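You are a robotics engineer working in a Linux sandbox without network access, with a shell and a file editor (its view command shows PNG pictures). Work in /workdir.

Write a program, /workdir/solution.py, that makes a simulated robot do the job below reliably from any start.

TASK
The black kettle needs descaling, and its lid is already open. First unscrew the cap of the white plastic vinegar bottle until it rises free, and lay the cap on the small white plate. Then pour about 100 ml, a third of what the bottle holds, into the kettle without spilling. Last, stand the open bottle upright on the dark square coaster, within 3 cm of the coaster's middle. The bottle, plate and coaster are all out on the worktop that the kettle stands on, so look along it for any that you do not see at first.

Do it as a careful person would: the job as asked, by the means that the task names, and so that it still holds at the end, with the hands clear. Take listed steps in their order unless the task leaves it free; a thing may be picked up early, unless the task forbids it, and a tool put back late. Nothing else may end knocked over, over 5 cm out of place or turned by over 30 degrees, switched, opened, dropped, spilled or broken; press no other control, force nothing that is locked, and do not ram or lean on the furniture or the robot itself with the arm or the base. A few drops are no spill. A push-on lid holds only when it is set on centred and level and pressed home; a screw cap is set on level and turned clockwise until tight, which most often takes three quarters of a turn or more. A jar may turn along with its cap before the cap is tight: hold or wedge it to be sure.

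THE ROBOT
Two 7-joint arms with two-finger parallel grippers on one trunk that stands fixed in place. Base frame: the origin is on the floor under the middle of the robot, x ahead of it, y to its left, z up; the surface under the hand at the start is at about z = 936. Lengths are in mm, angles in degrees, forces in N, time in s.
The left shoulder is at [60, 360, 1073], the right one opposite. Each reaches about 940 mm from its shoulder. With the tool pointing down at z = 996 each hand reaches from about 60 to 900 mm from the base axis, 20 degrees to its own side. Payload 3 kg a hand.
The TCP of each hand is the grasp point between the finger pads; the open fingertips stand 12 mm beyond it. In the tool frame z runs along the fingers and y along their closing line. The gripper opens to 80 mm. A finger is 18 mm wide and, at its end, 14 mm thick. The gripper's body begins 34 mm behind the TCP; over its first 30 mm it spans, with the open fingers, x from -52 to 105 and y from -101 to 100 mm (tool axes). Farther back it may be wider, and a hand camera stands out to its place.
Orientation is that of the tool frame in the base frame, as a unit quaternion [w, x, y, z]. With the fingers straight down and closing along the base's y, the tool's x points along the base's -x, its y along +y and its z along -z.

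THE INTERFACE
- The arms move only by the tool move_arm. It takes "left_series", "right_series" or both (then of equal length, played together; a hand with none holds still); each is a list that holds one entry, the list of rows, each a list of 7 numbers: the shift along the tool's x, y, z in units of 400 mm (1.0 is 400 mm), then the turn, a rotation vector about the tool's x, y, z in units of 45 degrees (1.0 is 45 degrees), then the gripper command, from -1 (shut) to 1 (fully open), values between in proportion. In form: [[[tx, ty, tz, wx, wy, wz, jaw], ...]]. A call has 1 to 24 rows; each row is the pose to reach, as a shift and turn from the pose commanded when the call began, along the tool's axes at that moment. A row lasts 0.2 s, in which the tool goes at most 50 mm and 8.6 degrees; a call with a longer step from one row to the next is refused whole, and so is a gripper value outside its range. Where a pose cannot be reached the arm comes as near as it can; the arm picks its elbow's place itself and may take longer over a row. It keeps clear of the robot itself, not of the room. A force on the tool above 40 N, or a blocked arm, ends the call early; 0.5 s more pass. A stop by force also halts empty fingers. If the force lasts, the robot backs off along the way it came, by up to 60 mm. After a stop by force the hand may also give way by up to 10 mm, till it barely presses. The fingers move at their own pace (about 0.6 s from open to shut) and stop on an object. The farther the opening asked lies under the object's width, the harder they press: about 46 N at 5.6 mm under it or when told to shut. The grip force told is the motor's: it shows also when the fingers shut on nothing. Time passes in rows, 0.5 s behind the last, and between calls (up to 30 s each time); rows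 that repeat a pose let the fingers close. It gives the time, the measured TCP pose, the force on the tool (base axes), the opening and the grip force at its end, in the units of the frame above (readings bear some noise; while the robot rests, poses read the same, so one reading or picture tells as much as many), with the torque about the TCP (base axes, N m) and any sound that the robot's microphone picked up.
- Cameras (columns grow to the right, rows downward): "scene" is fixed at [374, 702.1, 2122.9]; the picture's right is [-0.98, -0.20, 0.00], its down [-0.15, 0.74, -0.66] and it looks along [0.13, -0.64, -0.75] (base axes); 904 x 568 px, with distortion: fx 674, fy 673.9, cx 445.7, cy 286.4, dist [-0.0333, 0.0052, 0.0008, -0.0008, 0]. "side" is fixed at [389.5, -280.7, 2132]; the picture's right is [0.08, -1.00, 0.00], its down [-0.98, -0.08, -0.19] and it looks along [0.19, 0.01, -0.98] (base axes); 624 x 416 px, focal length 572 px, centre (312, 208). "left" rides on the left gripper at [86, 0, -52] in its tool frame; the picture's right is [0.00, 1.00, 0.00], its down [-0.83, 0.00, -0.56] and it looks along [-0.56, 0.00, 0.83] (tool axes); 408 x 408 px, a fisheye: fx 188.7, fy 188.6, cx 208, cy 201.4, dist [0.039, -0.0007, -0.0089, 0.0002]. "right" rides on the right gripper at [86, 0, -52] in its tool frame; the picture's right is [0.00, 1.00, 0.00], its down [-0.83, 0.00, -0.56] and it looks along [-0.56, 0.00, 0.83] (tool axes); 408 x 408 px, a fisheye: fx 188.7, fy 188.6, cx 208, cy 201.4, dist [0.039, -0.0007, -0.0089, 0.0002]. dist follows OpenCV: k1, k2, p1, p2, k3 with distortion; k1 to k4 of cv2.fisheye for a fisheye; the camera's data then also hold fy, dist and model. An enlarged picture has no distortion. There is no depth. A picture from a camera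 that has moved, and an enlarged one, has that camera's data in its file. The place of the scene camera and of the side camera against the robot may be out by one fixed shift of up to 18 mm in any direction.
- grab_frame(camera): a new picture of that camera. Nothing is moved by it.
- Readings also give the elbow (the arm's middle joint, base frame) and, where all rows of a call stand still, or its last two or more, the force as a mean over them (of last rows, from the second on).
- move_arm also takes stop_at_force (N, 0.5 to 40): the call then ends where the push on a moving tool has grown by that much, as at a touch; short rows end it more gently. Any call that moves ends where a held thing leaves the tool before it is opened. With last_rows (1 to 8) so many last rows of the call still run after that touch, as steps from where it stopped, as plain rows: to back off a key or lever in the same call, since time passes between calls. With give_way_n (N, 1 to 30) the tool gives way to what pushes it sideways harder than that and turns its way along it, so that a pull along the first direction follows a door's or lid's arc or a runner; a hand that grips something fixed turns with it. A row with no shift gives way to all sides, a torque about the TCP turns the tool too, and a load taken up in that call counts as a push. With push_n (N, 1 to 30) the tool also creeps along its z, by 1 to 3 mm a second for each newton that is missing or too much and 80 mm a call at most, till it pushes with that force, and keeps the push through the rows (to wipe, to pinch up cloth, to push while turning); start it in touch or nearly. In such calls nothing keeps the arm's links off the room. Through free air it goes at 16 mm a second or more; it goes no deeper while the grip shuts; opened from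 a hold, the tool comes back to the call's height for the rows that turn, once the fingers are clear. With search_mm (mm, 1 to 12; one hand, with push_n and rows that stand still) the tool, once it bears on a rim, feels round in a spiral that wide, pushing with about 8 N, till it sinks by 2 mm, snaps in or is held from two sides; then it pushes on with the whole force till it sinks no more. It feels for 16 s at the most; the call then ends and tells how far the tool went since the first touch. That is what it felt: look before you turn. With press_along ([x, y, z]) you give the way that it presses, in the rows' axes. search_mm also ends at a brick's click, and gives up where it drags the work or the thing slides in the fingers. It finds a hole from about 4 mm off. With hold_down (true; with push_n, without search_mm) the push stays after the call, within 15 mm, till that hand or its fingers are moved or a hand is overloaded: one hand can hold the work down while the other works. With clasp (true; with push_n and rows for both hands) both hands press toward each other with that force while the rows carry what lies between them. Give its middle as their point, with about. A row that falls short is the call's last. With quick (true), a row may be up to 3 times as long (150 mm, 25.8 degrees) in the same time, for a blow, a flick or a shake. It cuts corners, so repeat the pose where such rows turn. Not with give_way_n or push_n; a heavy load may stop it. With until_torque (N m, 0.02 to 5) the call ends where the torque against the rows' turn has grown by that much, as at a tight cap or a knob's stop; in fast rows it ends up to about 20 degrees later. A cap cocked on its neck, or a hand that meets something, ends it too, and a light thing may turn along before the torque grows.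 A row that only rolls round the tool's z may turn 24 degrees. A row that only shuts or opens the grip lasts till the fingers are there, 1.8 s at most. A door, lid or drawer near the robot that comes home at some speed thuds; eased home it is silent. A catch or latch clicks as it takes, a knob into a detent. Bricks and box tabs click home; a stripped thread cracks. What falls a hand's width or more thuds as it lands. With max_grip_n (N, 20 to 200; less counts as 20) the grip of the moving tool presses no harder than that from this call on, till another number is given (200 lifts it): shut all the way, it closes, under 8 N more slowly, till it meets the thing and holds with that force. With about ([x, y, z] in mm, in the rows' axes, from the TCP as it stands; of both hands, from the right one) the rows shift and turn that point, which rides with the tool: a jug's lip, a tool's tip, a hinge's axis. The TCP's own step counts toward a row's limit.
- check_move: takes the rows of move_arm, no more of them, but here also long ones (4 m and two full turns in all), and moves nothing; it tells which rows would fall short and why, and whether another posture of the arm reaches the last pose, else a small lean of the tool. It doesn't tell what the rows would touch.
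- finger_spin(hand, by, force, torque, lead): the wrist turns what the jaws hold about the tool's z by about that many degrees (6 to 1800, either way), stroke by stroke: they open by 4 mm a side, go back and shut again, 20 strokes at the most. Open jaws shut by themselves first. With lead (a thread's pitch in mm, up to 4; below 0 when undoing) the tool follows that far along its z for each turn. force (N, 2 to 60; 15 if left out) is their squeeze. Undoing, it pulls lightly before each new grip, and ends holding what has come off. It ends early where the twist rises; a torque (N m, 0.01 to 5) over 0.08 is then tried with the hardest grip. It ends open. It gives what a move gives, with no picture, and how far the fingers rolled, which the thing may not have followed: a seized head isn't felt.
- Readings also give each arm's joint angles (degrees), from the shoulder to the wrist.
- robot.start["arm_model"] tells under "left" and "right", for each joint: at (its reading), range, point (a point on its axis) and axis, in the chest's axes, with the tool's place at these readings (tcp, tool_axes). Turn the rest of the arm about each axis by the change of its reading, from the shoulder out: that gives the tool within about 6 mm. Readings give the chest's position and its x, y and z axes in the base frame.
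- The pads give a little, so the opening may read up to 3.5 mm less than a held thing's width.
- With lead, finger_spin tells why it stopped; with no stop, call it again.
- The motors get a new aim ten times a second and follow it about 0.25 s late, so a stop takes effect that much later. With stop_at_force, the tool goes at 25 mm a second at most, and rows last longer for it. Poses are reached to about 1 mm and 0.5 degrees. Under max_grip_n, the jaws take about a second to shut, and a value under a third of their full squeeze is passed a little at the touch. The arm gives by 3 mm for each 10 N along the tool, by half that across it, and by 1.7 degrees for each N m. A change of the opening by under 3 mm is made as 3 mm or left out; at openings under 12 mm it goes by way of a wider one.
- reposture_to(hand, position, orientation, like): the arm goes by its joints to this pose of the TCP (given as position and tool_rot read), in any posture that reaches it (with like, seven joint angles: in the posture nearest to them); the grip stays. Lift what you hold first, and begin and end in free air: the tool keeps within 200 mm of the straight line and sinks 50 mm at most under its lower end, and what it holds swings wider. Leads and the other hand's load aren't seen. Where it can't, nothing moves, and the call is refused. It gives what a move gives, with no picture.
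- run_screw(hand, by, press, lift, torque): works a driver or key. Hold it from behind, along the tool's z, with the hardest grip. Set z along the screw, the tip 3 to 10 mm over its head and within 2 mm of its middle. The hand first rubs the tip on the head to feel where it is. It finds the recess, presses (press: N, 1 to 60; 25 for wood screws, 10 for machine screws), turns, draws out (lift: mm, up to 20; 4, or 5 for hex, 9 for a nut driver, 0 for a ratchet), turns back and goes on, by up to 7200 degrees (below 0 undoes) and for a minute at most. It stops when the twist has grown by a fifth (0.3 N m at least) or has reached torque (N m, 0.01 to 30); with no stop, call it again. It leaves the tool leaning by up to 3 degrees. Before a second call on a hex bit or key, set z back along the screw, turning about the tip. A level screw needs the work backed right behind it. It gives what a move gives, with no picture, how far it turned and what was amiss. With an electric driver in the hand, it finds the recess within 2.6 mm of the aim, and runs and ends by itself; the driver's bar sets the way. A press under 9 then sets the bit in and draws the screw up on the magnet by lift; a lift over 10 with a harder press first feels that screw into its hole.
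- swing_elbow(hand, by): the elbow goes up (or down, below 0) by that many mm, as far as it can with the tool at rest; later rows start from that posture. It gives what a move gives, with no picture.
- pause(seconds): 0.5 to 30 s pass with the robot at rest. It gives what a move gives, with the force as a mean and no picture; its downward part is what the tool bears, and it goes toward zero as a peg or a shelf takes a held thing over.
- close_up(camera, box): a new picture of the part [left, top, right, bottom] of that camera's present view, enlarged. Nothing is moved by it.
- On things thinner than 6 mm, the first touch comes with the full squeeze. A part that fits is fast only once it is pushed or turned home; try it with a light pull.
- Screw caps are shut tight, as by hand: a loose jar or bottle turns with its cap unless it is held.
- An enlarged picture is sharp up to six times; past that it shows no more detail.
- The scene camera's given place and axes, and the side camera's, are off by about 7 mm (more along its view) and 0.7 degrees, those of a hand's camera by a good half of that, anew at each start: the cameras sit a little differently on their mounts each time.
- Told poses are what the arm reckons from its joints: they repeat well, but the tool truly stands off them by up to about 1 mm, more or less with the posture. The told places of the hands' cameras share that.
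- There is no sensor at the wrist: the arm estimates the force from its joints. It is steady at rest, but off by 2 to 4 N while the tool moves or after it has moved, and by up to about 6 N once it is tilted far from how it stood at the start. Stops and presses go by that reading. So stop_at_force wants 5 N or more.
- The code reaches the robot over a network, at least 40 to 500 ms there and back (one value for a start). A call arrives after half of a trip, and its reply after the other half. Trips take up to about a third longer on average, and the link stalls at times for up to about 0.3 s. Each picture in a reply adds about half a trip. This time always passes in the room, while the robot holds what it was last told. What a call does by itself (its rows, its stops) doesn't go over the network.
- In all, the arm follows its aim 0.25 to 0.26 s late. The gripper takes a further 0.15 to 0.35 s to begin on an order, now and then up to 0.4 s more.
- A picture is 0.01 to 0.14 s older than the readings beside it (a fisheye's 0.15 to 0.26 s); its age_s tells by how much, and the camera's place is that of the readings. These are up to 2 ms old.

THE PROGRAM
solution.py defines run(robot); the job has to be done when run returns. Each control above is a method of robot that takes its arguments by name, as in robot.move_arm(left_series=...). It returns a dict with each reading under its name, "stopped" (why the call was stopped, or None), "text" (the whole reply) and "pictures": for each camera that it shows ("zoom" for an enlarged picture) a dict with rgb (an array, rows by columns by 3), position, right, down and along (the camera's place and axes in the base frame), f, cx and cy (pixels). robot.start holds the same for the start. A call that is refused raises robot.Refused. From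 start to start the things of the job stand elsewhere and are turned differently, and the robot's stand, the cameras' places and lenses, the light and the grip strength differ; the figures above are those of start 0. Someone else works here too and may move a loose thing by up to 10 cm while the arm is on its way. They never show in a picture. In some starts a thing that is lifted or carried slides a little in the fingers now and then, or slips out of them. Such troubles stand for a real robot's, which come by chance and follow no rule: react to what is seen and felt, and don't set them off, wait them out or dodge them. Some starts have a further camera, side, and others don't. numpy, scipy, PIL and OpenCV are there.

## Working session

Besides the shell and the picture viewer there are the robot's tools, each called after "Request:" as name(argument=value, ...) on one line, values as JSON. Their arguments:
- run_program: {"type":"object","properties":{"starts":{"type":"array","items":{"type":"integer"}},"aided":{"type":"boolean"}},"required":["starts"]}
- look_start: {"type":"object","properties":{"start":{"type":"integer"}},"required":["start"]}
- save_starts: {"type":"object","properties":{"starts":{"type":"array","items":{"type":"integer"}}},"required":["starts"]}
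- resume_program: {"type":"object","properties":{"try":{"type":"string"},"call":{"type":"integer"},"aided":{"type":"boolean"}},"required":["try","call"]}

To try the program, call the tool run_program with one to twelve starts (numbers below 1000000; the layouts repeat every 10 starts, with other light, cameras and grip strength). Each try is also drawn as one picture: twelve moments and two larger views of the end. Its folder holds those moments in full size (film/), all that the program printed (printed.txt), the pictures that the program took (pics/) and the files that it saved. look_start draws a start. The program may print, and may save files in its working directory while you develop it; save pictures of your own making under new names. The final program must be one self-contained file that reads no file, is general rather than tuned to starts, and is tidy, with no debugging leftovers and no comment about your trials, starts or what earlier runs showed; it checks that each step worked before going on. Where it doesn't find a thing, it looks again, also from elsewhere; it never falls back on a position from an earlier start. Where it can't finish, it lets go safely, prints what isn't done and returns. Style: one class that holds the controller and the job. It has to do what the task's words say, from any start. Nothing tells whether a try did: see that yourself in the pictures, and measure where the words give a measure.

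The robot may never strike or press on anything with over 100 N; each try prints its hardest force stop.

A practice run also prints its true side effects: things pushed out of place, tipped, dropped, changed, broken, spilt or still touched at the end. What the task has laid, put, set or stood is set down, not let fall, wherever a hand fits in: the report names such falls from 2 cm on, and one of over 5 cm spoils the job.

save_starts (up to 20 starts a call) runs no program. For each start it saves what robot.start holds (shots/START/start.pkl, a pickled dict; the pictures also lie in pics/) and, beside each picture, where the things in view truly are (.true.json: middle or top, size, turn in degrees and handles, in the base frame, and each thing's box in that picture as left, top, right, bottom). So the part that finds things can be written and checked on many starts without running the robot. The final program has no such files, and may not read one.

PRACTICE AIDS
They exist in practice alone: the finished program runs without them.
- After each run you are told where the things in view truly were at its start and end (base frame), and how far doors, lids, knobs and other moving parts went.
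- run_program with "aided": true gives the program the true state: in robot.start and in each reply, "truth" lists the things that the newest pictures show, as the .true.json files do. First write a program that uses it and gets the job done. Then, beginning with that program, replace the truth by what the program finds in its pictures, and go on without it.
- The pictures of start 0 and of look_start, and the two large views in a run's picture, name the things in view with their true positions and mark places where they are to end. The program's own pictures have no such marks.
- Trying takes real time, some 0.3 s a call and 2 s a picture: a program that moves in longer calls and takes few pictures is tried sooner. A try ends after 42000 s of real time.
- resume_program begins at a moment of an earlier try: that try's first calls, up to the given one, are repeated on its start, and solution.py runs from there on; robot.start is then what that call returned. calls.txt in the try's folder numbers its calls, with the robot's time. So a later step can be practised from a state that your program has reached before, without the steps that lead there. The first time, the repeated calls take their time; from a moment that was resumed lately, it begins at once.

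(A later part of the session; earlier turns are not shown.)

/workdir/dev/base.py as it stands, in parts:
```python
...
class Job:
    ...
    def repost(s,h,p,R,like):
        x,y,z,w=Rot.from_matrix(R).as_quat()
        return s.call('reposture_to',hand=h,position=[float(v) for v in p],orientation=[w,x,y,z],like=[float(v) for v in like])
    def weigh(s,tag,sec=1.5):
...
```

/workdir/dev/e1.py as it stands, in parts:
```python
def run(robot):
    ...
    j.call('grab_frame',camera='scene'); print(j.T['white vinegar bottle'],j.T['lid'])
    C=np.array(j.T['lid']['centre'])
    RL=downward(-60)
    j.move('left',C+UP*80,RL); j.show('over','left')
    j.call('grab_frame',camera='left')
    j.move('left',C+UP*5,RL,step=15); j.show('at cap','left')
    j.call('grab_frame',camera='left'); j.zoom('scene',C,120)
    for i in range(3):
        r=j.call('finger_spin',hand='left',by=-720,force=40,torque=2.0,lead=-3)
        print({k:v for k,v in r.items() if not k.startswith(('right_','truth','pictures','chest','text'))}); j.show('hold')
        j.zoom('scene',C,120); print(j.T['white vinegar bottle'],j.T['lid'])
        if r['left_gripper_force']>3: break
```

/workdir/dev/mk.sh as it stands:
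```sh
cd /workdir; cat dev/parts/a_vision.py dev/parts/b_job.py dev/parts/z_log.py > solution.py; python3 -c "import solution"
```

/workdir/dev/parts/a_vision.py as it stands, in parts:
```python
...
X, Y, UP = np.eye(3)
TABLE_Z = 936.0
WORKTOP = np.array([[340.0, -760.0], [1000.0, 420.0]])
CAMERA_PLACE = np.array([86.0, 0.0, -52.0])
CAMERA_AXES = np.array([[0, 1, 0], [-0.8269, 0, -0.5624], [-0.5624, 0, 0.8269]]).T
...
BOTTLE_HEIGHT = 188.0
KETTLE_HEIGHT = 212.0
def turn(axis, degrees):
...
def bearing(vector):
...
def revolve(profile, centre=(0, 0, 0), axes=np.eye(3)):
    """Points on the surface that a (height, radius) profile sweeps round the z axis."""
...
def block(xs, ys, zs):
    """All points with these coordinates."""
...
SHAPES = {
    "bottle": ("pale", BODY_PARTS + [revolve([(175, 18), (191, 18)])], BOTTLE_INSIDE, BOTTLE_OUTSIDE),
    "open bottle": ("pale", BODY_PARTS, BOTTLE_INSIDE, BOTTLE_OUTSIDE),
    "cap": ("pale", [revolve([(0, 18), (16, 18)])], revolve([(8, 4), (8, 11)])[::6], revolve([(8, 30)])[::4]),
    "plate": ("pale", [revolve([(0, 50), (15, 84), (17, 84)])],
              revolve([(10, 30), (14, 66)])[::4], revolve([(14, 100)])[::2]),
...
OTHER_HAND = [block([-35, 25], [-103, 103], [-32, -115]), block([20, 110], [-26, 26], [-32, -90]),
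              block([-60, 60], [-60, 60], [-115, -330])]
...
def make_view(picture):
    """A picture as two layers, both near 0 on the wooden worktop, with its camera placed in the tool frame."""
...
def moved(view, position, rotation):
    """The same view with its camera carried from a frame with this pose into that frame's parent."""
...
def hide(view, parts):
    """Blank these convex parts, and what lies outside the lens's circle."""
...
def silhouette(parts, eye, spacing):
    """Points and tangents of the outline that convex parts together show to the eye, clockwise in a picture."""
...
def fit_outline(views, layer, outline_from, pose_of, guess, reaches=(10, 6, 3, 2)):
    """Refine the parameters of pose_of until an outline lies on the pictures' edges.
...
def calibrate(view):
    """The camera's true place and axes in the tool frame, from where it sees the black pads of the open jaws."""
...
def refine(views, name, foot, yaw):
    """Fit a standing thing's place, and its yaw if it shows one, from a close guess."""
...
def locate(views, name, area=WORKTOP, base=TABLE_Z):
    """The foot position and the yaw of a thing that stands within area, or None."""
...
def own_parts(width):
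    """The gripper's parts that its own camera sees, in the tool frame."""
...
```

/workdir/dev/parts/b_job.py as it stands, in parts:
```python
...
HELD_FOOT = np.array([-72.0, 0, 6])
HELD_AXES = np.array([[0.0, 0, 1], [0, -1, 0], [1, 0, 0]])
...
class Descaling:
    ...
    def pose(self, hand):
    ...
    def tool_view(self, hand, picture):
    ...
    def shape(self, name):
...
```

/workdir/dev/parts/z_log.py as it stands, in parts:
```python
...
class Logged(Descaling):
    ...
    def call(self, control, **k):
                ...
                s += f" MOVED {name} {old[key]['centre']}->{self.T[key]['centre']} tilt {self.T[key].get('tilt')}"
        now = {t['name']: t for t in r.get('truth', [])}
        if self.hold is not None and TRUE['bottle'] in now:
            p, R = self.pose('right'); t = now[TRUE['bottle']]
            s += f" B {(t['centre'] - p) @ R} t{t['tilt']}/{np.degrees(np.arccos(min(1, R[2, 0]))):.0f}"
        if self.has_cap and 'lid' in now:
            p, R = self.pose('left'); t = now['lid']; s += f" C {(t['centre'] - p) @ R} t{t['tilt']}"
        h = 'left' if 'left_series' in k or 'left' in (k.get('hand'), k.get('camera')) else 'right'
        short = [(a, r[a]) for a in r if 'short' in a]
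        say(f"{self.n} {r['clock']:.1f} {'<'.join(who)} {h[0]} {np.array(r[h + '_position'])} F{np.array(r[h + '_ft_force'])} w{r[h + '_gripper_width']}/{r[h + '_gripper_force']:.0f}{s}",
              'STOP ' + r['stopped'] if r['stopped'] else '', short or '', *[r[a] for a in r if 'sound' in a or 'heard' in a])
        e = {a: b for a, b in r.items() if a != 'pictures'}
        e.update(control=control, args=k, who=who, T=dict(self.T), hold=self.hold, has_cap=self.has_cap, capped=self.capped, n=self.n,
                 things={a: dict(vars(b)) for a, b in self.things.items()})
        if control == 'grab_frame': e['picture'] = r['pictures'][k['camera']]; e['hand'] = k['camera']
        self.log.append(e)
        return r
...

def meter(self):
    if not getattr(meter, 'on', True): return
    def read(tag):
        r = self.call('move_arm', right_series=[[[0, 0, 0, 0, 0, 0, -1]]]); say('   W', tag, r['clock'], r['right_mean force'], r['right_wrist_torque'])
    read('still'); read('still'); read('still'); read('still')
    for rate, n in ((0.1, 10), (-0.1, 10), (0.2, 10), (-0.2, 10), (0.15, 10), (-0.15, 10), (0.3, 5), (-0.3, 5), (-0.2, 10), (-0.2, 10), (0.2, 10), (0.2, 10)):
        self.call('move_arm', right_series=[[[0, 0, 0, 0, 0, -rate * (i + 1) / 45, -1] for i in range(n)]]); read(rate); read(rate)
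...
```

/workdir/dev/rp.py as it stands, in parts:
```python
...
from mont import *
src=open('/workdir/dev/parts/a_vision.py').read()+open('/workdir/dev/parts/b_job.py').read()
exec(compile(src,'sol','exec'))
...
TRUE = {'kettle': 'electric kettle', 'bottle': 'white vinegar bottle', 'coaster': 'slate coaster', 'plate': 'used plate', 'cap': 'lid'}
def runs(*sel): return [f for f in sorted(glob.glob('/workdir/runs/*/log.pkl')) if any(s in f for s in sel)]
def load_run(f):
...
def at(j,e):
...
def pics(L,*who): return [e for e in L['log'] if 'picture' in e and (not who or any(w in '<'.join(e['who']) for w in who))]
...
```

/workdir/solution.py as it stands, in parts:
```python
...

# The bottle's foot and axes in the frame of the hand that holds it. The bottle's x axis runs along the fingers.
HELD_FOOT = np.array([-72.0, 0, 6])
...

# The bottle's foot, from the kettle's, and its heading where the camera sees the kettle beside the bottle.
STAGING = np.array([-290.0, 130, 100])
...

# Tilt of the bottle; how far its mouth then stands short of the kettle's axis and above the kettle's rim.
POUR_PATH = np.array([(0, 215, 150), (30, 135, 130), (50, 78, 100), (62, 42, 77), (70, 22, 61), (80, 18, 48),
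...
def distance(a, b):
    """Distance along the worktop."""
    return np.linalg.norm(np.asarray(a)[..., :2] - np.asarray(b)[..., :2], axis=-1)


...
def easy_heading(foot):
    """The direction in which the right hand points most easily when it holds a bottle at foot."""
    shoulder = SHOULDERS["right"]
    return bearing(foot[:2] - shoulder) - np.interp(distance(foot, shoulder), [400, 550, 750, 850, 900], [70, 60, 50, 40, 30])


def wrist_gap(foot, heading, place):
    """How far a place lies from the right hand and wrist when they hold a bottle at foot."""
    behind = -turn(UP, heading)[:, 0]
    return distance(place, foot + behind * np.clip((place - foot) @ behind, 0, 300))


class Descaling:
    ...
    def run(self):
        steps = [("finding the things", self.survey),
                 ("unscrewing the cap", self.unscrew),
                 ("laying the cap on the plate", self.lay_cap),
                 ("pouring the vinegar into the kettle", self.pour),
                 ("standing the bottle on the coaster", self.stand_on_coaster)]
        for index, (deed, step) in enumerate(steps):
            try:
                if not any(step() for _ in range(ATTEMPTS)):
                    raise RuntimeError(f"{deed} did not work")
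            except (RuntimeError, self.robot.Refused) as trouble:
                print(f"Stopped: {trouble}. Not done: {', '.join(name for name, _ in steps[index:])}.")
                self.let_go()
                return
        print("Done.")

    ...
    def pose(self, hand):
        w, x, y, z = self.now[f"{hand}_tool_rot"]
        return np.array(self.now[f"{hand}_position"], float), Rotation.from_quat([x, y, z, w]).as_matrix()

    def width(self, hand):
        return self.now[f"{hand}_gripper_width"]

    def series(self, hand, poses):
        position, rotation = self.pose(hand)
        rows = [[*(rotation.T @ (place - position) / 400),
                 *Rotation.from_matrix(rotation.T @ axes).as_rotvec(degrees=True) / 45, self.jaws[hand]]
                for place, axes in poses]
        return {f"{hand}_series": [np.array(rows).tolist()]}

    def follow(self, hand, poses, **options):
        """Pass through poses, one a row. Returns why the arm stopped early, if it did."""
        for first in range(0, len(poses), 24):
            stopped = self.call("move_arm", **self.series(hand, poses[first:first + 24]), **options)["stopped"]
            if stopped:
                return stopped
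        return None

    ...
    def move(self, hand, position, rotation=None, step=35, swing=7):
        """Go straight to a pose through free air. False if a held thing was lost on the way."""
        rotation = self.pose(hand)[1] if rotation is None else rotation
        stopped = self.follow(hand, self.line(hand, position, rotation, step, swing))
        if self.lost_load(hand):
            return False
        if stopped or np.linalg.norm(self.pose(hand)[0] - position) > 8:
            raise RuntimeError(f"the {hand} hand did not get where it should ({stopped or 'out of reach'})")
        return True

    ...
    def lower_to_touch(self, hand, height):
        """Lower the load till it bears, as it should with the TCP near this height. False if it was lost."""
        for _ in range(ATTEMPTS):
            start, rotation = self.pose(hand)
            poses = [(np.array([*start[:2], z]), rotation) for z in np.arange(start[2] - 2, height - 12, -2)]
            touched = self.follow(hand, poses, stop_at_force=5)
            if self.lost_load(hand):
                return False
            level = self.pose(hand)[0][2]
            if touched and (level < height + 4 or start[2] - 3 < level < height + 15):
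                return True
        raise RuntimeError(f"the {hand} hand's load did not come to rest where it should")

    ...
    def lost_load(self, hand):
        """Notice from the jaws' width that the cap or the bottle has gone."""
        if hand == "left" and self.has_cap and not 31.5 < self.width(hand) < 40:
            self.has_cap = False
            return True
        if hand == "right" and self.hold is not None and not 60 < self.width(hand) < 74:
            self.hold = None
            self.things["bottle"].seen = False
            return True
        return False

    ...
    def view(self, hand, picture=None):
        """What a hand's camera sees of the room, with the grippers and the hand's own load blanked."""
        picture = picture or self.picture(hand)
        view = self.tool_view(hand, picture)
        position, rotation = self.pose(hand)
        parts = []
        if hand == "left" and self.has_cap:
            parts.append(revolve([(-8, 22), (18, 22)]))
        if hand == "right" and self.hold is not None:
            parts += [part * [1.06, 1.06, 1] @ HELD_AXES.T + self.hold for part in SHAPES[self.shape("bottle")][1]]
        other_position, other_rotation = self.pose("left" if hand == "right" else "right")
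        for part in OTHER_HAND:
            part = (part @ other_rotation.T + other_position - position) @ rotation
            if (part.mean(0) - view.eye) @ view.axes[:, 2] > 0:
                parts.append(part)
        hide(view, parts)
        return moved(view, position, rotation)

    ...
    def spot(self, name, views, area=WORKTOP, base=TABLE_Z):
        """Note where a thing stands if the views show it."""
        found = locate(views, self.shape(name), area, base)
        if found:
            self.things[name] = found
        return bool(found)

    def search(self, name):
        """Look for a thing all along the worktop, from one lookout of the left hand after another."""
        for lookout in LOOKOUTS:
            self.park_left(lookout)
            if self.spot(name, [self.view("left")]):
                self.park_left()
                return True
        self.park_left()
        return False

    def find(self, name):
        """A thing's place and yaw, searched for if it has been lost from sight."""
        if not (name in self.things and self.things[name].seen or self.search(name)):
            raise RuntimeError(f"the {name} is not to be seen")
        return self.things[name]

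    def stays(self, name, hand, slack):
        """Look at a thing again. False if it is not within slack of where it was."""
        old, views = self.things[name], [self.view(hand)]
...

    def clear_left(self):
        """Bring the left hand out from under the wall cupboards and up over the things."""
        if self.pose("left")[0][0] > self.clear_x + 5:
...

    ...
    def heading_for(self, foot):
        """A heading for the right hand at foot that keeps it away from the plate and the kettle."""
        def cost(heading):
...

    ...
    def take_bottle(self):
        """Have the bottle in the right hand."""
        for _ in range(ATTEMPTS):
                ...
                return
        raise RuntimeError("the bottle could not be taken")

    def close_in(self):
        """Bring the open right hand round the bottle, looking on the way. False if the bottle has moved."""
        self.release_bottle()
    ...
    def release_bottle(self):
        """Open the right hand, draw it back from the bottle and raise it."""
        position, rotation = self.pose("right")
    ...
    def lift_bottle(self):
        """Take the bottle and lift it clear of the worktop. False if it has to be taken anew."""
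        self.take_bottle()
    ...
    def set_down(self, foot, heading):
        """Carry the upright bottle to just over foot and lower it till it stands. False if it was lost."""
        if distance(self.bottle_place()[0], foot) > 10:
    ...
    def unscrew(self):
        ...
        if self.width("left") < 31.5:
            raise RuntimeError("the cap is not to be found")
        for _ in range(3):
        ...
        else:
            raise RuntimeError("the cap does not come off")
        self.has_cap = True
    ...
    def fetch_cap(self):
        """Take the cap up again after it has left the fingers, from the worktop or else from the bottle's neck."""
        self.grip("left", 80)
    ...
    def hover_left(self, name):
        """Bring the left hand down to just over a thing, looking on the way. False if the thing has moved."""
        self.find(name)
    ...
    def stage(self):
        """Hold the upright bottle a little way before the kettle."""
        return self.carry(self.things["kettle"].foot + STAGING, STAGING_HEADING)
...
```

View /workdir/view/b.png

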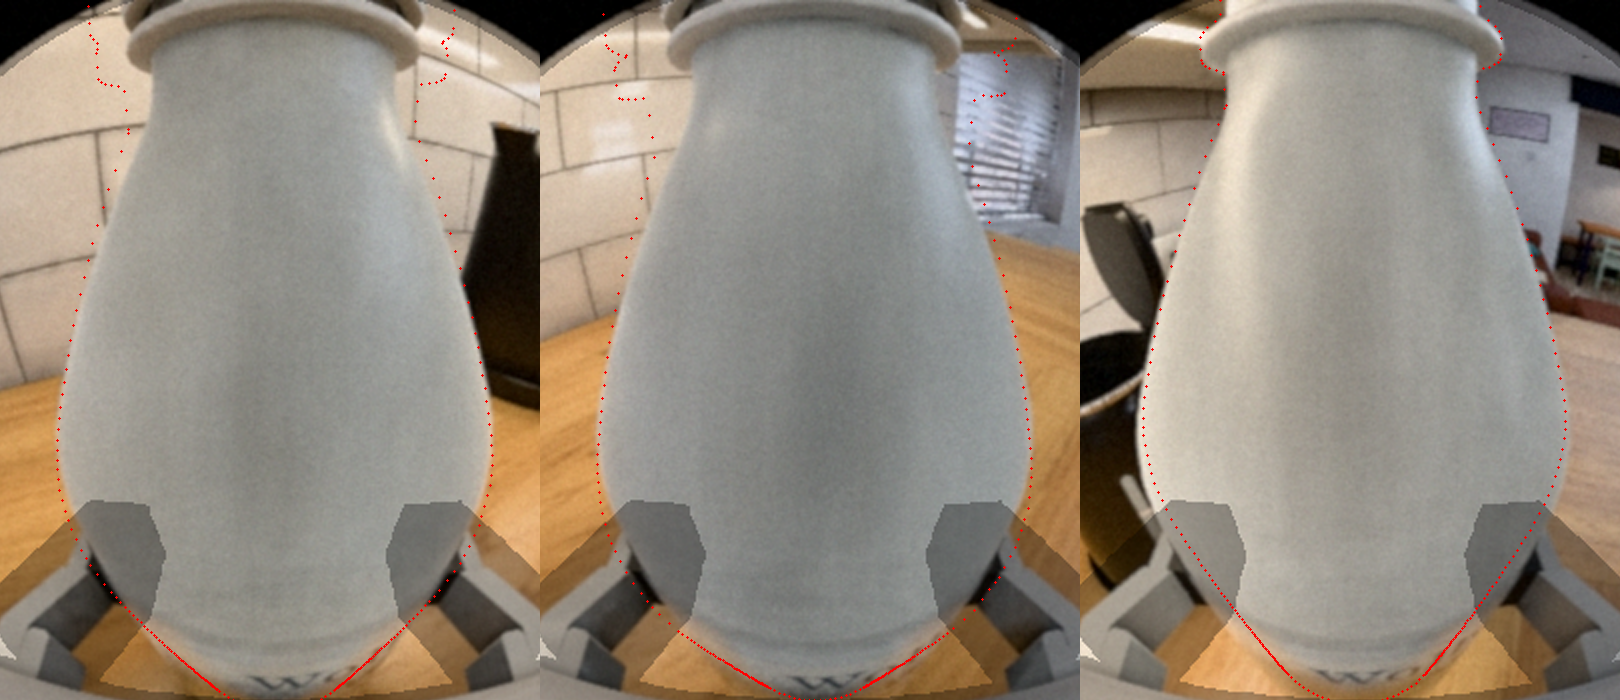

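```bash
cd /workdir/dev; cat > s4.py <<'E'
from rp import *
def pose_of(p):
    T=turn(UP,p[1])@turn(Y,p[2]); return T@(HELD_FOOT-[p[0],0,0]),T@HELD_AXES
def upper(parts,eye):
    P,T=silhouette(parts,eye,1.5); k=P[:,2]>LOW; return P[k],T[k]
def fit(j,view):
    parts = SHAPES[j.shape("bottle")][1]
    return [fit_outline([view], None, lambda eye: upper(parts, eye), pose_of, [s,r,0],(10,6,4,3,2)) for s in range(0,49,8) for r in (-4,0,4)]
for LOW in (70,100):
  print('LOW',LOW)
  for f in runs(*sys.argv[1:]):
    L,j=load_run(f); last=None; o=[]
    for e in pics(L,'measure_hold','slide'):
        if e['clock']==last: continue
        last=e['clock']
        at(j,e); view=j.tool_view('right',e['picture']); res=fit(j,view); p,s=max(res,key=lambda r:r[1])
        P,R=j.pose('right'); t=e['T'][TRUE['bottle']]; b=(np.array(t['centre'])-P)@R
        ft,ax=pose_of(p); c=ft+94*ax[:,2]
        o.append([*(c-b),p[2],s,max([r[1] for r in res if abs(r[0][0]-p[0])>3]+[0])])
    o=np.array(o); print(L['name'],len(o),'err max',abs(o[:,:3]).max(0),'lean',o[:7,3],'sup min %.2f wrong max %.2f margin %.2f'%(o[:,4].min(),o[:,5].max(),(o[:,4]-o[:,5]).min()))
E
python3 s4.py 009 010 011
```

```text
LOW 70
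009_start20 6 err max [0.7 1.3 1.2] lean [-0.1 -1.1 -0.2 -0.8 -0.9 -1.1] sup min 0.85 wrong max 0.45 margin 0.41
009_start21 6 err max [1.1 0.8 0.5] lean [-1.9 -1.9 -1.2 -1.2 -1.  -1.5] sup min 0.88 wrong max 0.70 margin 0.20
010_start22 6 err max [0.9 0.4 1. ] lean [-1.9 -1.6 -0.9 -1.  -1.  -1. ] sup min 0.78 wrong max 0.77 margin 0.02
010_start23 2 err max [0.4 1.1 0.6] lean [-0.7 -0.6] sup min 0.76 wrong max 0.42 margin 0.35
010_start24 6 err max [1.2 0.7 2.8] lean [0.4 0.1 0.6 0.6 1.5 1.1] sup min 0.74 wrong max 0.47 margin 0.41
010_start25 6 err max [1.7 0.8 0.8] lean [-1.6 -1.2 -1.3 -1.1 -0.9 -1.3] sup min 0.86 wrong max 0.73 margin 0.16
010_start26 6 err max [0.8 0.9 0.8] lean [-1.9 -1.6 -1.3 -1.2 -1.3 -1.7] sup min 0.74 wrong max 0.50 margin 0.24
010_start27 6 err max [1.3 0.2 3.6] lean [-0.7 -0.8 -0.3 -3.1 -3.2 -3.7] sup min 0.72 wrong max 0.71 margin 0.22
010_start28 6 err max [1.8 0.7 1.1] lean [ 0.5  0.2 -0.7 -0.7 -0.4 -2.9] sup min 0.81 wrong max 0.50 margin 0.40
010_start29 6 err max [0.8 0.3 0.8] lean [-0.4 -2.4 -3.1 -3.8 -4.6 -5.7] sup min 0.78 wrong max 0.41 margin 0.38
011_start23 27 err max [3.4 1.6 5.6] lean [-2.1 -2.1 -2.1 -2.2 -1.4 -1.1 -1. ] sup min 0.59 wrong max 0.63 margin 0.01
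011_start29 27 err max [1.7 0.6 3.3] lean [-0.5 -2.1 -1.9 -1.9  0.3 -0.2 -0.4] sup min 0.62 wrong max 0.55 margin 0.21
LOW 100
009_start20 6 err max [0.7 1.4 1.2] lean [-0.  -0.9 -0.1 -0.9 -0.9 -1.2] sup min 0.86 wrong max 0.43 margin 0.43
009_start21 6 err max [1.1 0.8 0.5] lean [-1.9 -1.8 -1.3 -1.3 -1.  -1.5] sup min 0.87 wrong max 0.73 margin 0.18
010_start22 6 err max [2.  0.4 1. ] lean [ 0.7 -1.6 -0.9 -0.9 -1.  -1.1] sup min 0.79 wrong max 0.49 margin 0.42
010_start23 2 err max [0.4 1.1 0.6] lean [-0.7 -0.5] sup min 0.82 wrong max 0.41 margin 0.45
010_start24 6 err max [1.3 0.7 2.8] lean [0.1 0.1 0.6 0.6 1.5 1.2] sup min 0.90 wrong max 0.49 margin 0.42
010_start25 6 err max [1.8 0.8 0.8] lean [-1.5 -1.  -1.3 -1.2 -0.9 -1.4] sup min 0.84 wrong max 0.65 margin 0.20
010_start26 6 err max [0.8 0.9 0.8] lean [-2.3 -1.7 -1.3 -1.2 -1.3 -1.7] sup min 0.73 wrong max 0.37 margin 0.36
010_start27 6 err max [1.2 0.2 3.6] lean [-0.7 -0.6 -0.3 -3.  -3.2 -3.7] sup min 0.78 wrong max 0.55 margin 0.36
010_start28 6 err max [1.8 0.7 1.1] lean [ 0.5  0.2 -0.7 -0.7 -0.4 -2.9] sup min 0.84 wrong max 0.50 margin 0.42
010_start29 6 err max [0.8 0.3 0.8] lean [-0.4 -2.3 -3.1 -3.8 -4.6 -5.9] sup min 0.81 wrong max 0.38 margin 0.47
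011_start23 27 err max [3.7 1.6 5.6] lean [-2.2 -2.1 -2.2 -1.8 -1.5 -1.4 -0.9] sup min 0.71 wrong max 0.64 margin 0.12
011_start29 27 err max [1.7 0.6 3.3] lean [-0.7 -2.2 -1.9 -1.6  0.3  1.  -0.5] sup min 0.69 wrong max 0.58 margin 0.26
```

```bash
cd /workdir/dev; cat > parts/b_job.py <<'E'


SHOULDERS = {"left": np.array([60.0, 360.0]), "right": np.array([60.0, -360.0])}
LOOKOUTS = np.array([[380.0, 250, 1330], [500, 220, 1280], [450, 20, 1350], [420, -130, 1380]])
READY = np.array([470.0, -220, 1250])
READY_HEADING = -50.0
READY_JOINTS = [27, -20, 19, 143, -83, 90, -56]
TRAVEL_Z = 1200.0
CARRY_Z = TABLE_Z + 35
CUPBOARD_MARGIN = 255.0
ATTEMPTS = 6

# The bottle's foot and axes in the frame of the hand that holds it. The bottle's x axis runs along the fingers.
HELD_FOOT = np.array([-72.0, 0, 6])
HELD_AXES = np.array([[0.0, 0, 1], [0, -1, 0], [1, 0, 0]])
CAP_MIN_WIDTH = 31.5
CAP_UNDER_TCP = 13.0
PLATE_FLOOR = 8.0
COASTER_HEIGHT = 6.0

# The bottle's foot, from the kettle's, and the hand's heading where the camera sees the kettle beside the bottle.
STAGING = np.array([-290.0, 130, 100])
STAGING_HEADING = -83.0

# Tilt of the bottle; how far its mouth then stands short of the kettle's axis and above the kettle's rim.
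POUR_PATH = np.array([(0, 215, 150), (30, 135, 130), (50, 78, 100), (62, 42, 77), (70, 22, 61), (80, 18, 48),
                      (92, 18, 39), (100, 18, 35)], float)

# Tilt of the bottle and how much it then keeps below its lip.
KEPT = np.array([(66, 512), (70, 485), (74, 443), (78, 378), (82, 299), (86, 218), (90, 139), (94, 70), (97, 35)], float)
DOSE = 100.0
ML_PER_NEWTON = 101.0
DRAIN_TIME = 3.4

ROW_TIME, CALL_TAIL, ARM_LAG = 0.2, 0.5, 0.25


def downward(yaw):
    return turn(UP, yaw) @ np.diag([-1.0, 1, -1])


def distance(a, b):
    """Distance along the worktop."""
    return np.linalg.norm(np.asarray(a)[..., :2] - np.asarray(b)[..., :2], axis=-1)


def eased(steps):
    """Shares of a way for about so many rows, gently started and ended."""
    count = max(1, int(np.ceil(steps)))
    return np.cumsum(np.convolve(np.ones(count), np.ones(3))) / (3 * count)


def easy_heading(foot):
    """The direction in which the right hand points most easily when it holds a bottle at foot."""
    shoulder = SHOULDERS["right"]
    bend = np.interp(distance(foot, shoulder), [400, 550, 750, 850, 900], [70, 60, 50, 40, 30])
    return bearing(foot[:2] - shoulder) - bend


def wrist_gap(foot, heading, place):
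    """How far a place lies from the right hand and wrist when they hold a bottle at foot."""
    behind = -turn(UP, heading)[:, 0]
    return distance(place, foot + behind * np.clip((place - foot) @ behind, 0, 300))


def seat(hold):
    """The held bottle's foot and axes in the tool frame, given its slide, its sideways roll and its lean."""
    slide, roll, lean = hold
    askew = turn(UP, roll) @ turn(Y, lean)
    return askew @ (HELD_FOOT - slide * X), askew @ HELD_AXES


def drained(course, fills, times):
    """How much has left bottles of these fills at these times, if tilted along a course of (time, tilt)."""
    tick = 0.02
    ticks = np.arange(course[0][0], np.max(times) + 2 * tick, tick)
    lost = [np.zeros_like(fills)]
    for kept in np.interp(np.interp(ticks, *np.transpose(course)), *KEPT.T):
        lost.append(lost[-1] + tick * np.maximum(fills - lost[-1] - kept, 0) / DRAIN_TIME)
    return np.array(lost)[np.searchsorted(ticks, times)]


class Descaling:
    def __init__(self, robot):
        self.robot = robot
        self.now = robot.start
        self.jaws = {"left": 1.0, "right": 1.0}
        self.cameras = {hand: (CAMERA_PLACE, CAMERA_AXES, 0.3) for hand in ("left", "right")}
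        self.clear_x = self.pose("left")[0][0] + 30
        self.things = {}
        self.hold = None
        self.has_cap = False
        self.capped = True
        self.course = [(self.now["clock"], 0.0)]

    def run(self):
        steps = [("finding the things", self.survey),
                 ("unscrewing the cap", self.unscrew),
                 ("laying the cap on the plate", self.lay_cap),
                 ("pouring the vinegar into the kettle", self.pour),
                 ("standing the bottle on the coaster", self.stand_on_coaster)]
        for index, (deed, step) in enumerate(steps):
            try:
                if not any(step() for _ in range(ATTEMPTS)):
                    raise RuntimeError(f"{deed} did not work")
            except (RuntimeError, self.robot.Refused) as trouble:
                print(f"Stopped: {trouble}. Not done: {', '.join(name for name, _ in steps[index:])}.")
                self.let_go()
                return
        print("Done.")

    def let_go(self):
        """Set down what the hands still hold and clear them."""
        for free_hand in (self.free_left, self.free_right):
            try:
                free_hand()
            except (RuntimeError, self.robot.Refused) as trouble:
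                print(f"A hand could not be cleared: {trouble}.")

    def free_left(self):
        if self.has_cap:
            self.clear_left()
            self.move("left", self.things["plate"].foot + 60 * UP, downward(0))
            self.lower_to_touch("left", TABLE_Z + CAP_UNDER_TCP)
            self.has_cap = False
        self.grip("left", max(self.width("left"), 56))
        self.park_left()

    def free_right(self):
        if self.hold is not None and self.course[-1][1] > 0:
            self.tip(0)
            self.stage()
        if self.hold is not None:
            self.put_back()
        self.release_bottle()

    # Moving

    def call(self, control, **arguments):
        self.now = getattr(self.robot, control)(**arguments)
        return self.now

    def pose(self, hand):
        w, x, y, z = self.now[f"{hand}_tool_rot"]
        return np.array(self.now[f"{hand}_position"], float), Rotation.from_quat([x, y, z, w]).as_matrix()

    def width(self, hand):
        return self.now[f"{hand}_gripper_width"]

    def follow(self, hand, poses, **options):
        """Pass through poses, one a row. Returns why the arm stopped early, if it did."""
        for first in range(0, len(poses), 24):
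            position, rotation = self.pose(hand)
            rows = [[*(rotation.T @ (place - position) / 400),
                     *Rotation.from_matrix(rotation.T @ axes).as_rotvec(degrees=True) / 45, self.jaws[hand]]
                    for place, axes in poses[first:first + 24]]
            stopped = self.call("move_arm", **{f"{hand}_series": [np.round(rows, 6).tolist()]}, **options)["stopped"]
            if stopped:
                return stopped
        return None

    def glide(self, hand, poses):
        """Pass through poses in free air. False if a held thing was lost on the way."""
        stopped = self.follow(hand, poses)
        if self.lost_load(hand):
            return False
        if stopped or np.linalg.norm(self.pose(hand)[0] - poses[-1][0]) > 8:
            raise RuntimeError(f"the {hand} hand did not get where it should ({stopped or 'out of reach'})")
        return True

    def move(self, hand, position, rotation=None, step=35, swing=7):
        """Glide straight to a pose, by at most step and swing a row."""
        start, axes = self.pose(hand)
        turning = np.zeros(3) if rotation is None else Rotation.from_matrix(axes.T @ rotation).as_rotvec(degrees=True)
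        shares = eased(max(np.linalg.norm(position - start) / step, np.linalg.norm(turning) / swing))
        return self.glide(hand, [(start + (position - start) * share, axes @ turn(turning, share)) for share in shares])

    def rise(self, hand, height):
        position = self.pose(hand)[0]
        return position[2] > height - 3 or self.move(hand, np.array([*position[:2], height]), step=25)

    def lower_to_touch(self, hand, height):
        """Lower the load till it bears, as it should with the TCP near this height. False if it was lost."""
        for _ in range(ATTEMPTS):
            start, rotation = self.pose(hand)
            poses = [(np.array([*start[:2], z]), rotation) for z in np.arange(start[2] - 2, height - 12, -2)]
            touched = self.follow(hand, poses, stop_at_force=5)
            if self.lost_load(hand):
                return False
            level = self.pose(hand)[0][2]
            if touched and (level < height + 4 or start[2] - 3 < level < height + 15):
                return True
        raise RuntimeError(f"the {hand} hand's load did not come to rest where it should")

    def grip(self, hand, opening):
        self.jaws[hand] = min(opening, 80) / 40 - 1
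        self.follow(hand, [self.pose(hand)] * 2)

    def lost_load(self, hand):
        """Notice from the jaws' width that the cap or the bottle has gone."""
        if hand == "left" and self.has_cap and not CAP_MIN_WIDTH < self.width(hand) < 40:
            self.has_cap = False
            return True
        if hand == "right" and self.hold is not None and not 60 < self.width(hand) < 75:
            self.hold = None
            self.things["bottle"].seen = False
            return True
        return False

    def clear_left(self):
        """Bring the left hand out from under the wall cupboards and up over the things."""
        if self.pose("left")[0][0] > self.clear_x + 5:
            self.rise("left", TABLE_Z + 80)
            self.move("left", np.array([self.clear_x, *self.pose("left")[0][1:]]))
        self.rise("left", TRAVEL_Z)

    def park_left(self, place=LOOKOUTS[0]):
        self.clear_left()
        self.move("left", np.array([min(place[0], self.clear_x), *place[1:]]), downward(0))

    # Seeing

    def picture(self, hand):
        return self.robot.grab_frame(camera=hand)["pictures"][hand]

    def tool_view(self, hand, picture):
        """A picture with the hand's own gripper blanked, placed in the tool frame."""
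        view = make_view(picture)
        if self.width(hand) > 79:
            self.cameras[hand] = max(self.cameras[hand], calibrate(view), key=lambda mount: mount[2])
        view.eye, view.axes, _ = self.cameras[hand]
        hide(view, own_parts(self.width(hand)))
        return view

    def view(self, hand, picture=None):
        """What a hand's camera sees of the room, with the grippers and the hand's own load blanked."""
        view = self.tool_view(hand, picture or self.picture(hand))
        position, rotation = self.pose(hand)
        parts = []
        if hand == "left" and self.has_cap:
            parts.append(revolve([(-8, 22), (18, 22)]))
        if hand == "right" and self.hold is not None:
            foot, axes = seat(self.hold)
            parts += [part * [1.06, 1.06, 1] @ axes.T + foot for part in SHAPES[self.shape("bottle")][1]]
        other_position, other_rotation = self.pose("left" if hand == "right" else "right")
        for part in OTHER_HAND:
            part = (part @ other_rotation.T + other_position - position) @ rotation
            if (part.mean(0) - view.eye) @ view.axes[:, 2] > 0:
                parts.append(part)
        hide(view, parts)
        return moved(view, position, rotation)

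    def shape(self, name):
        return "open bottle" if name == "bottle" and not self.capped else name

    def spot(self, name, views, area=WORKTOP, base=TABLE_Z):
        """Note where a thing stands if the views show it."""
        found = locate(views, self.shape(name), area, base)
        if found:
            self.things[name] = found
        return bool(found)

    def search(self, name):
        """Look for a thing all along the worktop, from one lookout of the left hand after another."""
        for lookout in LOOKOUTS:
            self.park_left(lookout)
            found = self.spot(name, [self.view("left")])
            if found:
                break
        self.park_left()
        return found

    def find(self, name):
        """Where a thing stands; it is searched for if it has not been seen or has been lost from sight."""
        if not (name in self.things and self.things[name].seen) and not self.search(name):
            raise RuntimeError(f"the {name} is not to be seen")
        return self.things[name].foot

    def stays(self, name, hand, slack):
        """Look at a thing again. False if it is not within slack of where it was."""
        old, views = self.things[name], [self.view(hand)]
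        new = refine(views, self.shape(name), old.foot, old.yaw)
        self.note("refine", name, new)
        if new.support > 0.45:
            self.things[name] = new
        elif not self.spot(name, views, np.array([old.foot[:2] - 130, old.foot[:2] + 130]), old.foot[2]):
            old.seen = False
        return self.things[name].seen and distance(old.foot, self.things[name].foot) < slack

    def measure_hold(self):
        """See from its shoulder and neck how the bottle sits in the fingers."""
        view = self.tool_view("right", self.picture("right"))

        def upper_outline(eye):
            points, tangents = silhouette(SHAPES[self.shape("bottle")][1], eye, 1.5)
            return points[points[:, 2] > 100], tangents[points[:, 2] > 100]

        hold, support = max((fit_outline([view], None, upper_outline, seat, guess)
                             for guess in block(range(0, 49, 8), [-4, 0, 4], [0])), key=lambda fit: fit[1])
        self.note("hold", hold, support)
        if support > 0.5:
            self.hold = hold

    # Handling the bottle

    def hand_pose(self, place, axes, height=0.0):
        """The right hand's pose that gives the bottle these axes, with its point at that height at place."""
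        hold = np.zeros(3) if self.hold is None else self.hold
        foot, held_axes = seat(hold)
        rotation = axes @ seat(hold * [1, 1, 0])[1].T
        return place - rotation @ (foot + height * held_axes[:, 2]), rotation

    def bottle_point(self, height=0.0):
        """Where the held bottle's axis is, at this height over its foot."""
        position, rotation = self.pose("right")
        foot, axes = seat(self.hold)
        return position + rotation @ (foot + height * axes[:, 2])

    def heading(self):
        return bearing(self.pose("right")[1][:, 2])

    def heading_for(self, foot):
        """A heading for the right hand at foot that keeps it away from the plate and the kettle."""
        easy = easy_heading(foot)

        def cost(heading):
            plate, kettle = (wrist_gap(foot, heading, self.things[name].foot) for name in ("plate", "kettle"))
            return max(0, 150 - plate) ** 2 / 100 + max(0, 230 - kettle) + abs(heading - easy)

        return min(np.arange(easy - 5, min(easy + 26, bearing(foot[:2] - SHOULDERS["right"]) - 15), 5), key=cost)

    def take_bottle(self):
        """Have the bottle in the right hand."""
        for _ in range(ATTEMPTS):
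            if self.hold is None and self.close_in():
                self.grip("right", 0)
                self.hold = np.zeros(3)
                self.lost_load("right")
            if self.hold is not None:
                return
        raise RuntimeError("the bottle could not be taken")

    def close_in(self):
        """Bring the open right hand round the bottle, looking on the way. False if the bottle has moved."""
        self.release_bottle()
        axes = turn(UP, self.heading_for(self.find("bottle")))
        for back, up, slack in ((90, TRAVEL_Z - TABLE_Z + HELD_FOOT[0], 20), (90, 90, 15), (90, 0, 15), (45, 0, 5)):
            self.move("right", *self.hand_pose(self.things["bottle"].foot + axes @ [-back, 0, up], axes), step=25)
            if not self.stays("bottle", "right", slack):
                return False
        return self.move("right", *self.hand_pose(self.things["bottle"].foot, axes), step=15)

    def release_bottle(self):
        """Open the right hand, draw it back from the bottle and raise it."""
        if self.jaws["right"] < 1:
            self.hold = None
            self.grip("right", 80)
            position, rotation = self.pose("right")
            self.move("right", position + rotation @ [0, 0, -85] + 3 * UP, step=15)
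        self.rise("right", TRAVEL_Z)

    def carry(self, foot, heading, step=20):
        return self.move("right", *self.hand_pose(foot, turn(UP, heading)), step=step, swing=5)

    def lift_bottle(self):
        """Take the bottle and lift it clear of the worktop. False if it has to be taken anew."""
        self.take_bottle()
        foot = self.bottle_point()
        return foot[2] > CARRY_Z - 10 or (self.carry(np.array([*foot[:2], CARRY_Z]), self.heading(), step=10)
                                          and self.keeps_hold(12))

    def keeps_hold(self, slide, roll=8):
        """True if the bottle has slid and rolled by less than this. Else it is put back, to be taken anew."""
        self.measure_hold()
        if self.hold[0] < slide and abs(self.hold[1]) < roll:
            return True
        self.put_back()
        return False

    def put_back(self):
        """Stand the bottle where it last stood and let it go."""
        foot = self.things["bottle"].foot
        if self.set_down(foot, self.heading_for(foot)):
            self.release_bottle()

    def set_down(self, foot, heading):
        """Carry the upright bottle to just over foot and lower it till it stands. False if it was lost."""
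        if distance(self.bottle_point(), foot) > 15:
            if not self.carry(np.array([*foot[:2], CARRY_Z]), heading):
                return False
            self.measure_hold()
        if not self.lower_to_touch("right", foot[2] - HELD_FOOT[0] + self.hold[0]):
            return False
        self.things["bottle"].foot = np.array([*self.bottle_point(60)[:2], foot[2]])
        return True

    def shift_bottle(self, shortfall):
        """Have the bottle stand, held, on a free spot of the worktop where shortfall is not positive."""
        self.take_bottle()
        bottle, plate, coaster, kettle = (self.things[name].foot for name in ("bottle", "plate", "coaster", "kettle"))

        def cost(place):
            wants = [shortfall(place), 400 - distance(place, SHOULDERS["right"]), 2 * (125 - distance(place, coaster)),
                     210 - wrist_gap(place, easy_heading(place), plate), 250 - distance(place, kettle)]
            return 10 * np.maximum(wants, 0).sum() + distance(place, bottle)

        spot = min(block(self.clear_x - np.arange(0, 170, 10), np.arange(-480, 0, 10), [TABLE_Z]), key=cost)
        return distance(spot, bottle) < 20 or (self.lift_bottle() and self.set_down(spot, easy_heading(spot)))

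    # The job

    def survey(self):
        views = [self.view(hand, self.robot.start["pictures"][hand]) for hand in ("left", "right")]
        names = ("kettle", "bottle", "plate", "coaster")
        for name in names:
            self.spot(name, views)
        for name in names:
            self.find(name)
        self.clear_x = self.things["kettle"].foot[0] - CUPBOARD_MARGIN
        self.park_left()
        x, y, z, w = Rotation.from_matrix(turn(UP, READY_HEADING) @ HELD_AXES.T).as_quat()
        self.call("reposture_to", hand="right", position=READY.tolist(), orientation=[w, x, y, z], like=READY_JOINTS)
        return np.linalg.norm(self.pose("right")[0] - READY) < 8

    def unscrew(self):
        if not (self.shift_bottle(lambda place: distance(place, SHOULDERS["left"]) - 715) and self.keeps_hold(10, 2.5)):
            return False
        foot = np.array([*self.bottle_point(BOTTLE_HEIGHT)[:2], TABLE_Z])
        self.move("left", foot + UP * (BOTTLE_HEIGHT + 75), downward(self.heading() - 30))
        seen = refine([self.view("left")], "bottle", foot, 0)
        self.note("refine", "bottle", seen)
        if seen.support > 0.45 and distance(seen.foot, foot) < 10:
            foot = seen.foot
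        self.grip("left", 56)
        self.move("left", foot + UP * BOTTLE_HEIGHT, step=15)
        self.grip("left", 0)
        if self.width("left") < CAP_MIN_WIDTH:
            raise RuntimeError("the cap is not to be found")
        for _ in range(3):
            self.call("finger_spin", hand="left", by=-720, force=40, torque=2.0, lead=-3)
            position, rotation = self.pose("left")
            upward = [(position + UP * height, rotation) for height in range(3, 19, 3)]
            if self.now["left_gripper_force"] > 3 and not self.follow("left", upward, stop_at_force=10):
                break
            if self.width("left") < CAP_MIN_WIDTH:
                break
        else:
            raise RuntimeError("the cap does not come off")
        self.has_cap, self.capped = True, False
        self.rise("left", TRAVEL_Z)
        return True

    def hover_left(self, name):
        """Bring the left hand down to just over a thing, looking on the way. False if the thing has moved."""
        self.find(name)
        self.clear_left()
        for height, leeway, slack in ((TRAVEL_Z - TABLE_Z, 0, 25), (130, 60, 15), (50, 200, 10)):
            place = self.things[name].foot + height * UP
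            place[0] = min(place[0], self.clear_x + leeway)
            if not (self.move("left", place, downward(0)) and self.stays(name, "left", slack)):
                return False
        return True

    def fetch_cap(self):
        """Take the cap up again after it has left the fingers, from the worktop or else from the bottle's neck."""
        self.grip("left", 80)
        if not self.search("cap"):
            return self.unscrew() and self.has_cap
        cap = self.things["cap"].foot
        if not (self.shift_bottle(lambda place: 230 - wrist_gap(place, easy_heading(place), cap))
                and self.hover_left("cap")):
            return False
        self.grip("left", 56)
        self.move("left", self.things["cap"].foot + UP * (CAP_UNDER_TCP + 2), step=10)
        self.grip("left", 0)
        self.has_cap = True
        return not self.lost_load("left") and self.rise("left", TABLE_Z + 80)

    def lay_cap(self):
        if not ((self.has_cap or self.fetch_cap()) and self.hover_left("plate")):
            return False
        floor = self.things["plate"].foot + PLATE_FLOOR * UP
        felt = (self.move("left", floor + UP * (CAP_UNDER_TCP + 12), step=12)
                and self.lower_to_touch("left", floor[2] + CAP_UNDER_TCP))
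        self.has_cap = False
        self.grip("left", 56)
        self.rise("left", TABLE_Z + 90)
        views = [self.view("left")]
        fits = [refine(views, "cap", floor + shift, 0) for shift in block([-15, 0, 15], [-15, 0, 15], [0])]
        self.note("refine", "cap", max(fits, key=lambda fit: fit.support))
        self.grip("left", 80)
        self.park_left()
        return max(fit.support for fit in fits) > 0.4 or (felt and not self.search("cap"))

    def stage(self):
        """Hold the upright bottle a little way before the kettle."""
        return self.carry(self.things["kettle"].foot + STAGING, STAGING_HEADING)

    def pour_pose(self, tilt):
        kettle = self.things["kettle"]
        frame = turn(UP, np.clip(kettle.yaw + 5, -115, -95))
        short, above = (np.interp(tilt, POUR_PATH[:, 0], POUR_PATH[:, column]) for column in (1, 2))
        short += self.hold[0] * np.interp(tilt, [70, 80], [0.5, 0])
        mouth = kettle.foot + frame @ [-8, -short, KETTLE_HEIGHT + above]
        return self.hand_pose(mouth, frame @ turn(X, -tilt), BOTTLE_HEIGHT)

    def tip(self, tilt, wait=0.0):
        """After waiting, tilt the bottle along the pouring path and note when it had which tilt."""
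        start = self.course[-1][1]
        tilts = start + (tilt - start) * eased(abs(tilt - start) / 3)
        still = [self.pose("right")] * round(wait / ROW_TIME)
        try:
            if not self.glide("right", still + [self.pour_pose(angle) for angle in tilts]):
                raise RuntimeError("the bottle slipped out of the hand")
        finally:
            reached = np.degrees(np.arccos(np.clip(self.pose("right")[1][2, 0], -1, 1)))
        times = self.now["clock"] - CALL_TAIL + ARM_LAG - ROW_TIME * np.arange(len(tilts), -1, -1)
        self.course += zip(times, [start, *tilts])

    def weigh(self):
        """The time and the force on the resting right hand."""
        self.follow("right", [self.pose("right")])
        return self.now["clock"] - CALL_TAIL - ROW_TIME / 2, np.array(self.now["right_mean force"])

    def meter(self):
        """Tilt the bottle step by step till the dose has run out, right it and return how much ran out.

        Forces compare only while the arm rests. The losses felt at rest tell the bottle's fill, and the fill tells
        what runs out while the arm moves.
        """
        fills, losses = np.arange(150.0, 480, 2), []
        self.course = self.course[-1:]
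        self.tip(81)
        before = self.weigh()
        for _ in range(14):
            after = self.weigh()
            if np.linalg.norm((after[1] - before[1])[:2]) < 0.15:
                losses.append((before[0], after[0], (after[1] - before[1])[2] * ML_PER_NEWTON))
            period, before = after[0] - before[0], after
            if not losses or losses[-1][1] < after[0]:
                continue
            starts, ends, felt = np.transpose(losses)
            misfit = drained(self.course, fills, ends) - drained(self.course, fills, starts) - felt[:, None]
            fill = fills[np.argmin((misfit ** 2).sum(0))]
            waits = np.arange(0, period + 0.3, ROW_TIME)
            totals = drained(self.course, fill, after[0] + period + 0.45 + waits)
            tilt, goal = self.course[-1][1], np.interp(DOSE + 35 - fill, -KEPT[:, 1], KEPT[:, 0])
            self.note("meter", round(after[0], 2), tilt, "felt", felt[-1], "fill", fill, "total", totals[0], "goal", goal)
            if totals[-1] > DOSE:
                self.tip(0, waits[np.argmin(abs(totals - DOSE))])
                return min(totals, key=lambda total: abs(total - DOSE))
            if goal > tilt + 1 and totals[-1] < DOSE - 15:
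                self.tip(min(goal, tilt + 4))
                before = self.weigh()
        self.tip(0)
        raise RuntimeError("the dose did not run out")

    def pour(self):
        self.find("kettle")
        if not (self.lift_bottle() and self.stage() and self.keeps_hold(20) and self.stays("kettle", "right", 20)
                and self.move("right", *self.pour_pose(0), step=20, swing=5)):
            return False
        self.tip(64)
        self.measure_hold()
        if self.hold[0] > 30:
            self.tip(0)
            return False
        print(f"Poured about {self.meter():.0f} ml.")
        self.measure_hold()
        self.stage()
        return True

    def stand_on_coaster(self):
        if not self.lift_bottle():
            return False
        heading = self.heading_for(self.find("coaster"))
        if not self.carry(self.things["coaster"].foot + [-30, -130, 45], heading - 10):
            return False
        self.measure_hold()
        if not self.stays("coaster", "left", 20):
            self.stage()
            return False
        if not self.set_down(self.things["coaster"].foot + COASTER_HEIGHT * UP, heading):
            return False
        self.release_bottle()
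        self.stays("coaster", "left", 0)
        self.stays("bottle", "right", 0)
        return distance(self.find("bottle"), self.things["coaster"].foot) < 20

    def note(self, *values):
        pass


def run(robot):
    Descaling(robot).run()
E
python3 - <<'E'
s=open('parts/b_job.py').read()
s=s.replace('''        try:
            if not self.glide("right", still + [self.pour_pose(angle) for angle in tilts]):
                raise RuntimeError("the bottle slipped out of the hand")
        finally:
            reached = np.degrees(np.arccos(np.clip(self.pose("right")[1][2, 0], -1, 1)))
''','''        if not self.glide("right", still + [self.pour_pose(angle) for angle in tilts]):
            raise RuntimeError("the bottle slipped out of the hand")
''')
s=s.replace('''        if self.hold is not None and self.course[-1][1] > 0:
            self.tip(0)
''','''        tilt = np.degrees(np.arccos(np.clip(self.pose("right")[1][2, 0], -1, 1)))
        if self.hold is not None and tilt > 10:
            self.course = [(self.now["clock"], tilt)]
            self.tip(0)
''')
open('parts/b_job.py','w').write(s)
z=open('parts/z_log.py').read()
z=z[:z.index('\n\ndef meter(self):')]
z=z.replace('''        short = [(a, r[a])''','''        if 'weigh' in who: s += f" M {r.get('right_mean force')} T {r['right_wrist_torque']}"
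        short = [(a, r[a])''')
open('parts/z_log.py','w').write(z)
E
sh mk.sh
cat > sim_meter.py <<'E'
"""offline test of meter() against a stand-in flow law"""
from rp import *
class Fake(Descaling):
    def __init__(s,V0,law,lat,off,rs):
        s.V=s.V0=V0; s.law=law; s.lat=lat; s.t=0; s.cmd=[(-1,64.)]; s.course=[(0,64.)]; s.now={'clock':0}; s.off=off; s.rs=rs; s.bias=np.zeros(3); s.active=0; s.top=0
    def adv(s,T):
        W=[]
        for _ in range(int(round(T/0.01))):
            s.t+=0.01; th=np.interp(s.t-0.25,*np.transpose(s.cmd))+s.off; s.active+=0.01*(th>74); s.top=max(s.top,th)
            s.V-=0.01*s.law(max(s.V-np.interp(th,*KEPT.T),0)); W.append(s.V)
        return np.mean(W)
    def pose(s,h): return None
    def pour_pose(s,a): return a
    def follow(s,h,poses):
        s.adv(s.lat*s.rs.uniform(1,1.5)); s.cmd.append((s.t,s.cmd[-1][1])); mv=any(p is not None for p in poses)
        for i,p in enumerate(poses): s.cmd.append((s.t+0.2*(i+1),s.cmd[-1][1] if p is None else p))
        m=s.adv(0.2*len(poses)); s.adv(0.5)
        if mv: s.bias=s.rs.randn(3)*0.6
        s.now={'clock':round(s.t,1),'right_mean force':np.round(s.bias+[0,0,-m/101]+s.rs.randn(3)*0.015,2)}
    def glide(s,h,poses): s.follow(h,poses); return True
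if __name__=='__main__':
  rs=np.random.RandomState(0)
  for name,law in (('lin3.4',lambda e:e/3.4),('lin2.5',lambda e:e/2.5),('lin4.5',lambda e:e/4.5),('pow1.5',lambda e:13*(e/45)**1.5),('pow2',lambda e:13*(e/45)**2)):
    R=[]
    for V0 in (220,250,270,285,300,315,330,350,380):
        r=[]
        for k in range(8):
            f=Fake(V0,law,rs.uniform(.04,.5),rs.randn()*.5,rs)
            try: f.meter()
            except RuntimeError: print('raise',V0)
            r.append((f.V0-f.V,f.active,f.top))
        R.append(r)
    R=np.array(R); print(name,'mean',R[...,0].mean(1).round(),'min/max',R[...,0].min().round(),R[...,0].max().round(),'time',R[...,1].mean(1),'top',R[...,2].max().round(1))
E
python3 sim_meter.py
```

```text
lin3.4 mean [100. 102. 110.  96. 104. 103. 108. 106. 111.] min/max 81.0 136.0 time [16.5 16.6 15.4 12.1 13.3 11.6 11.9 11.8  9. ] top 93.7
lin2.5 mean [110. 108. 107. 106. 101. 107. 110. 106. 102.] min/max 73.0 135.0 time [16.7 14.5 14.6 12.9 11.6 13.3 11.6 10.3  7.9] top 94.1
lin4.5 mean [107.  99. 106.  96. 103.  98. 101. 111. 100.] min/max 80.0 138.0 time [17.9 15.9 16.6 13.2 13.5 12.1 12.5 12.6 10. ] top 95.6
pow1.5 mean [102. 111. 115. 101. 109. 109. 122. 107. 106.] min/max 88.0 131.0 time [17.3 16.  17.1 14.9 13.5 12.3 12.9 12.   8.9] top 94.6
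raise 270
raise 380
pow2 mean [107. 119. 111. 112. 114. 109. 116. 120. 114.] min/max 93.0 167.0 time [18.4 15.5 16.8 15.5 13.3 12.5 11.9 11.4 10.9] top 93.6
```

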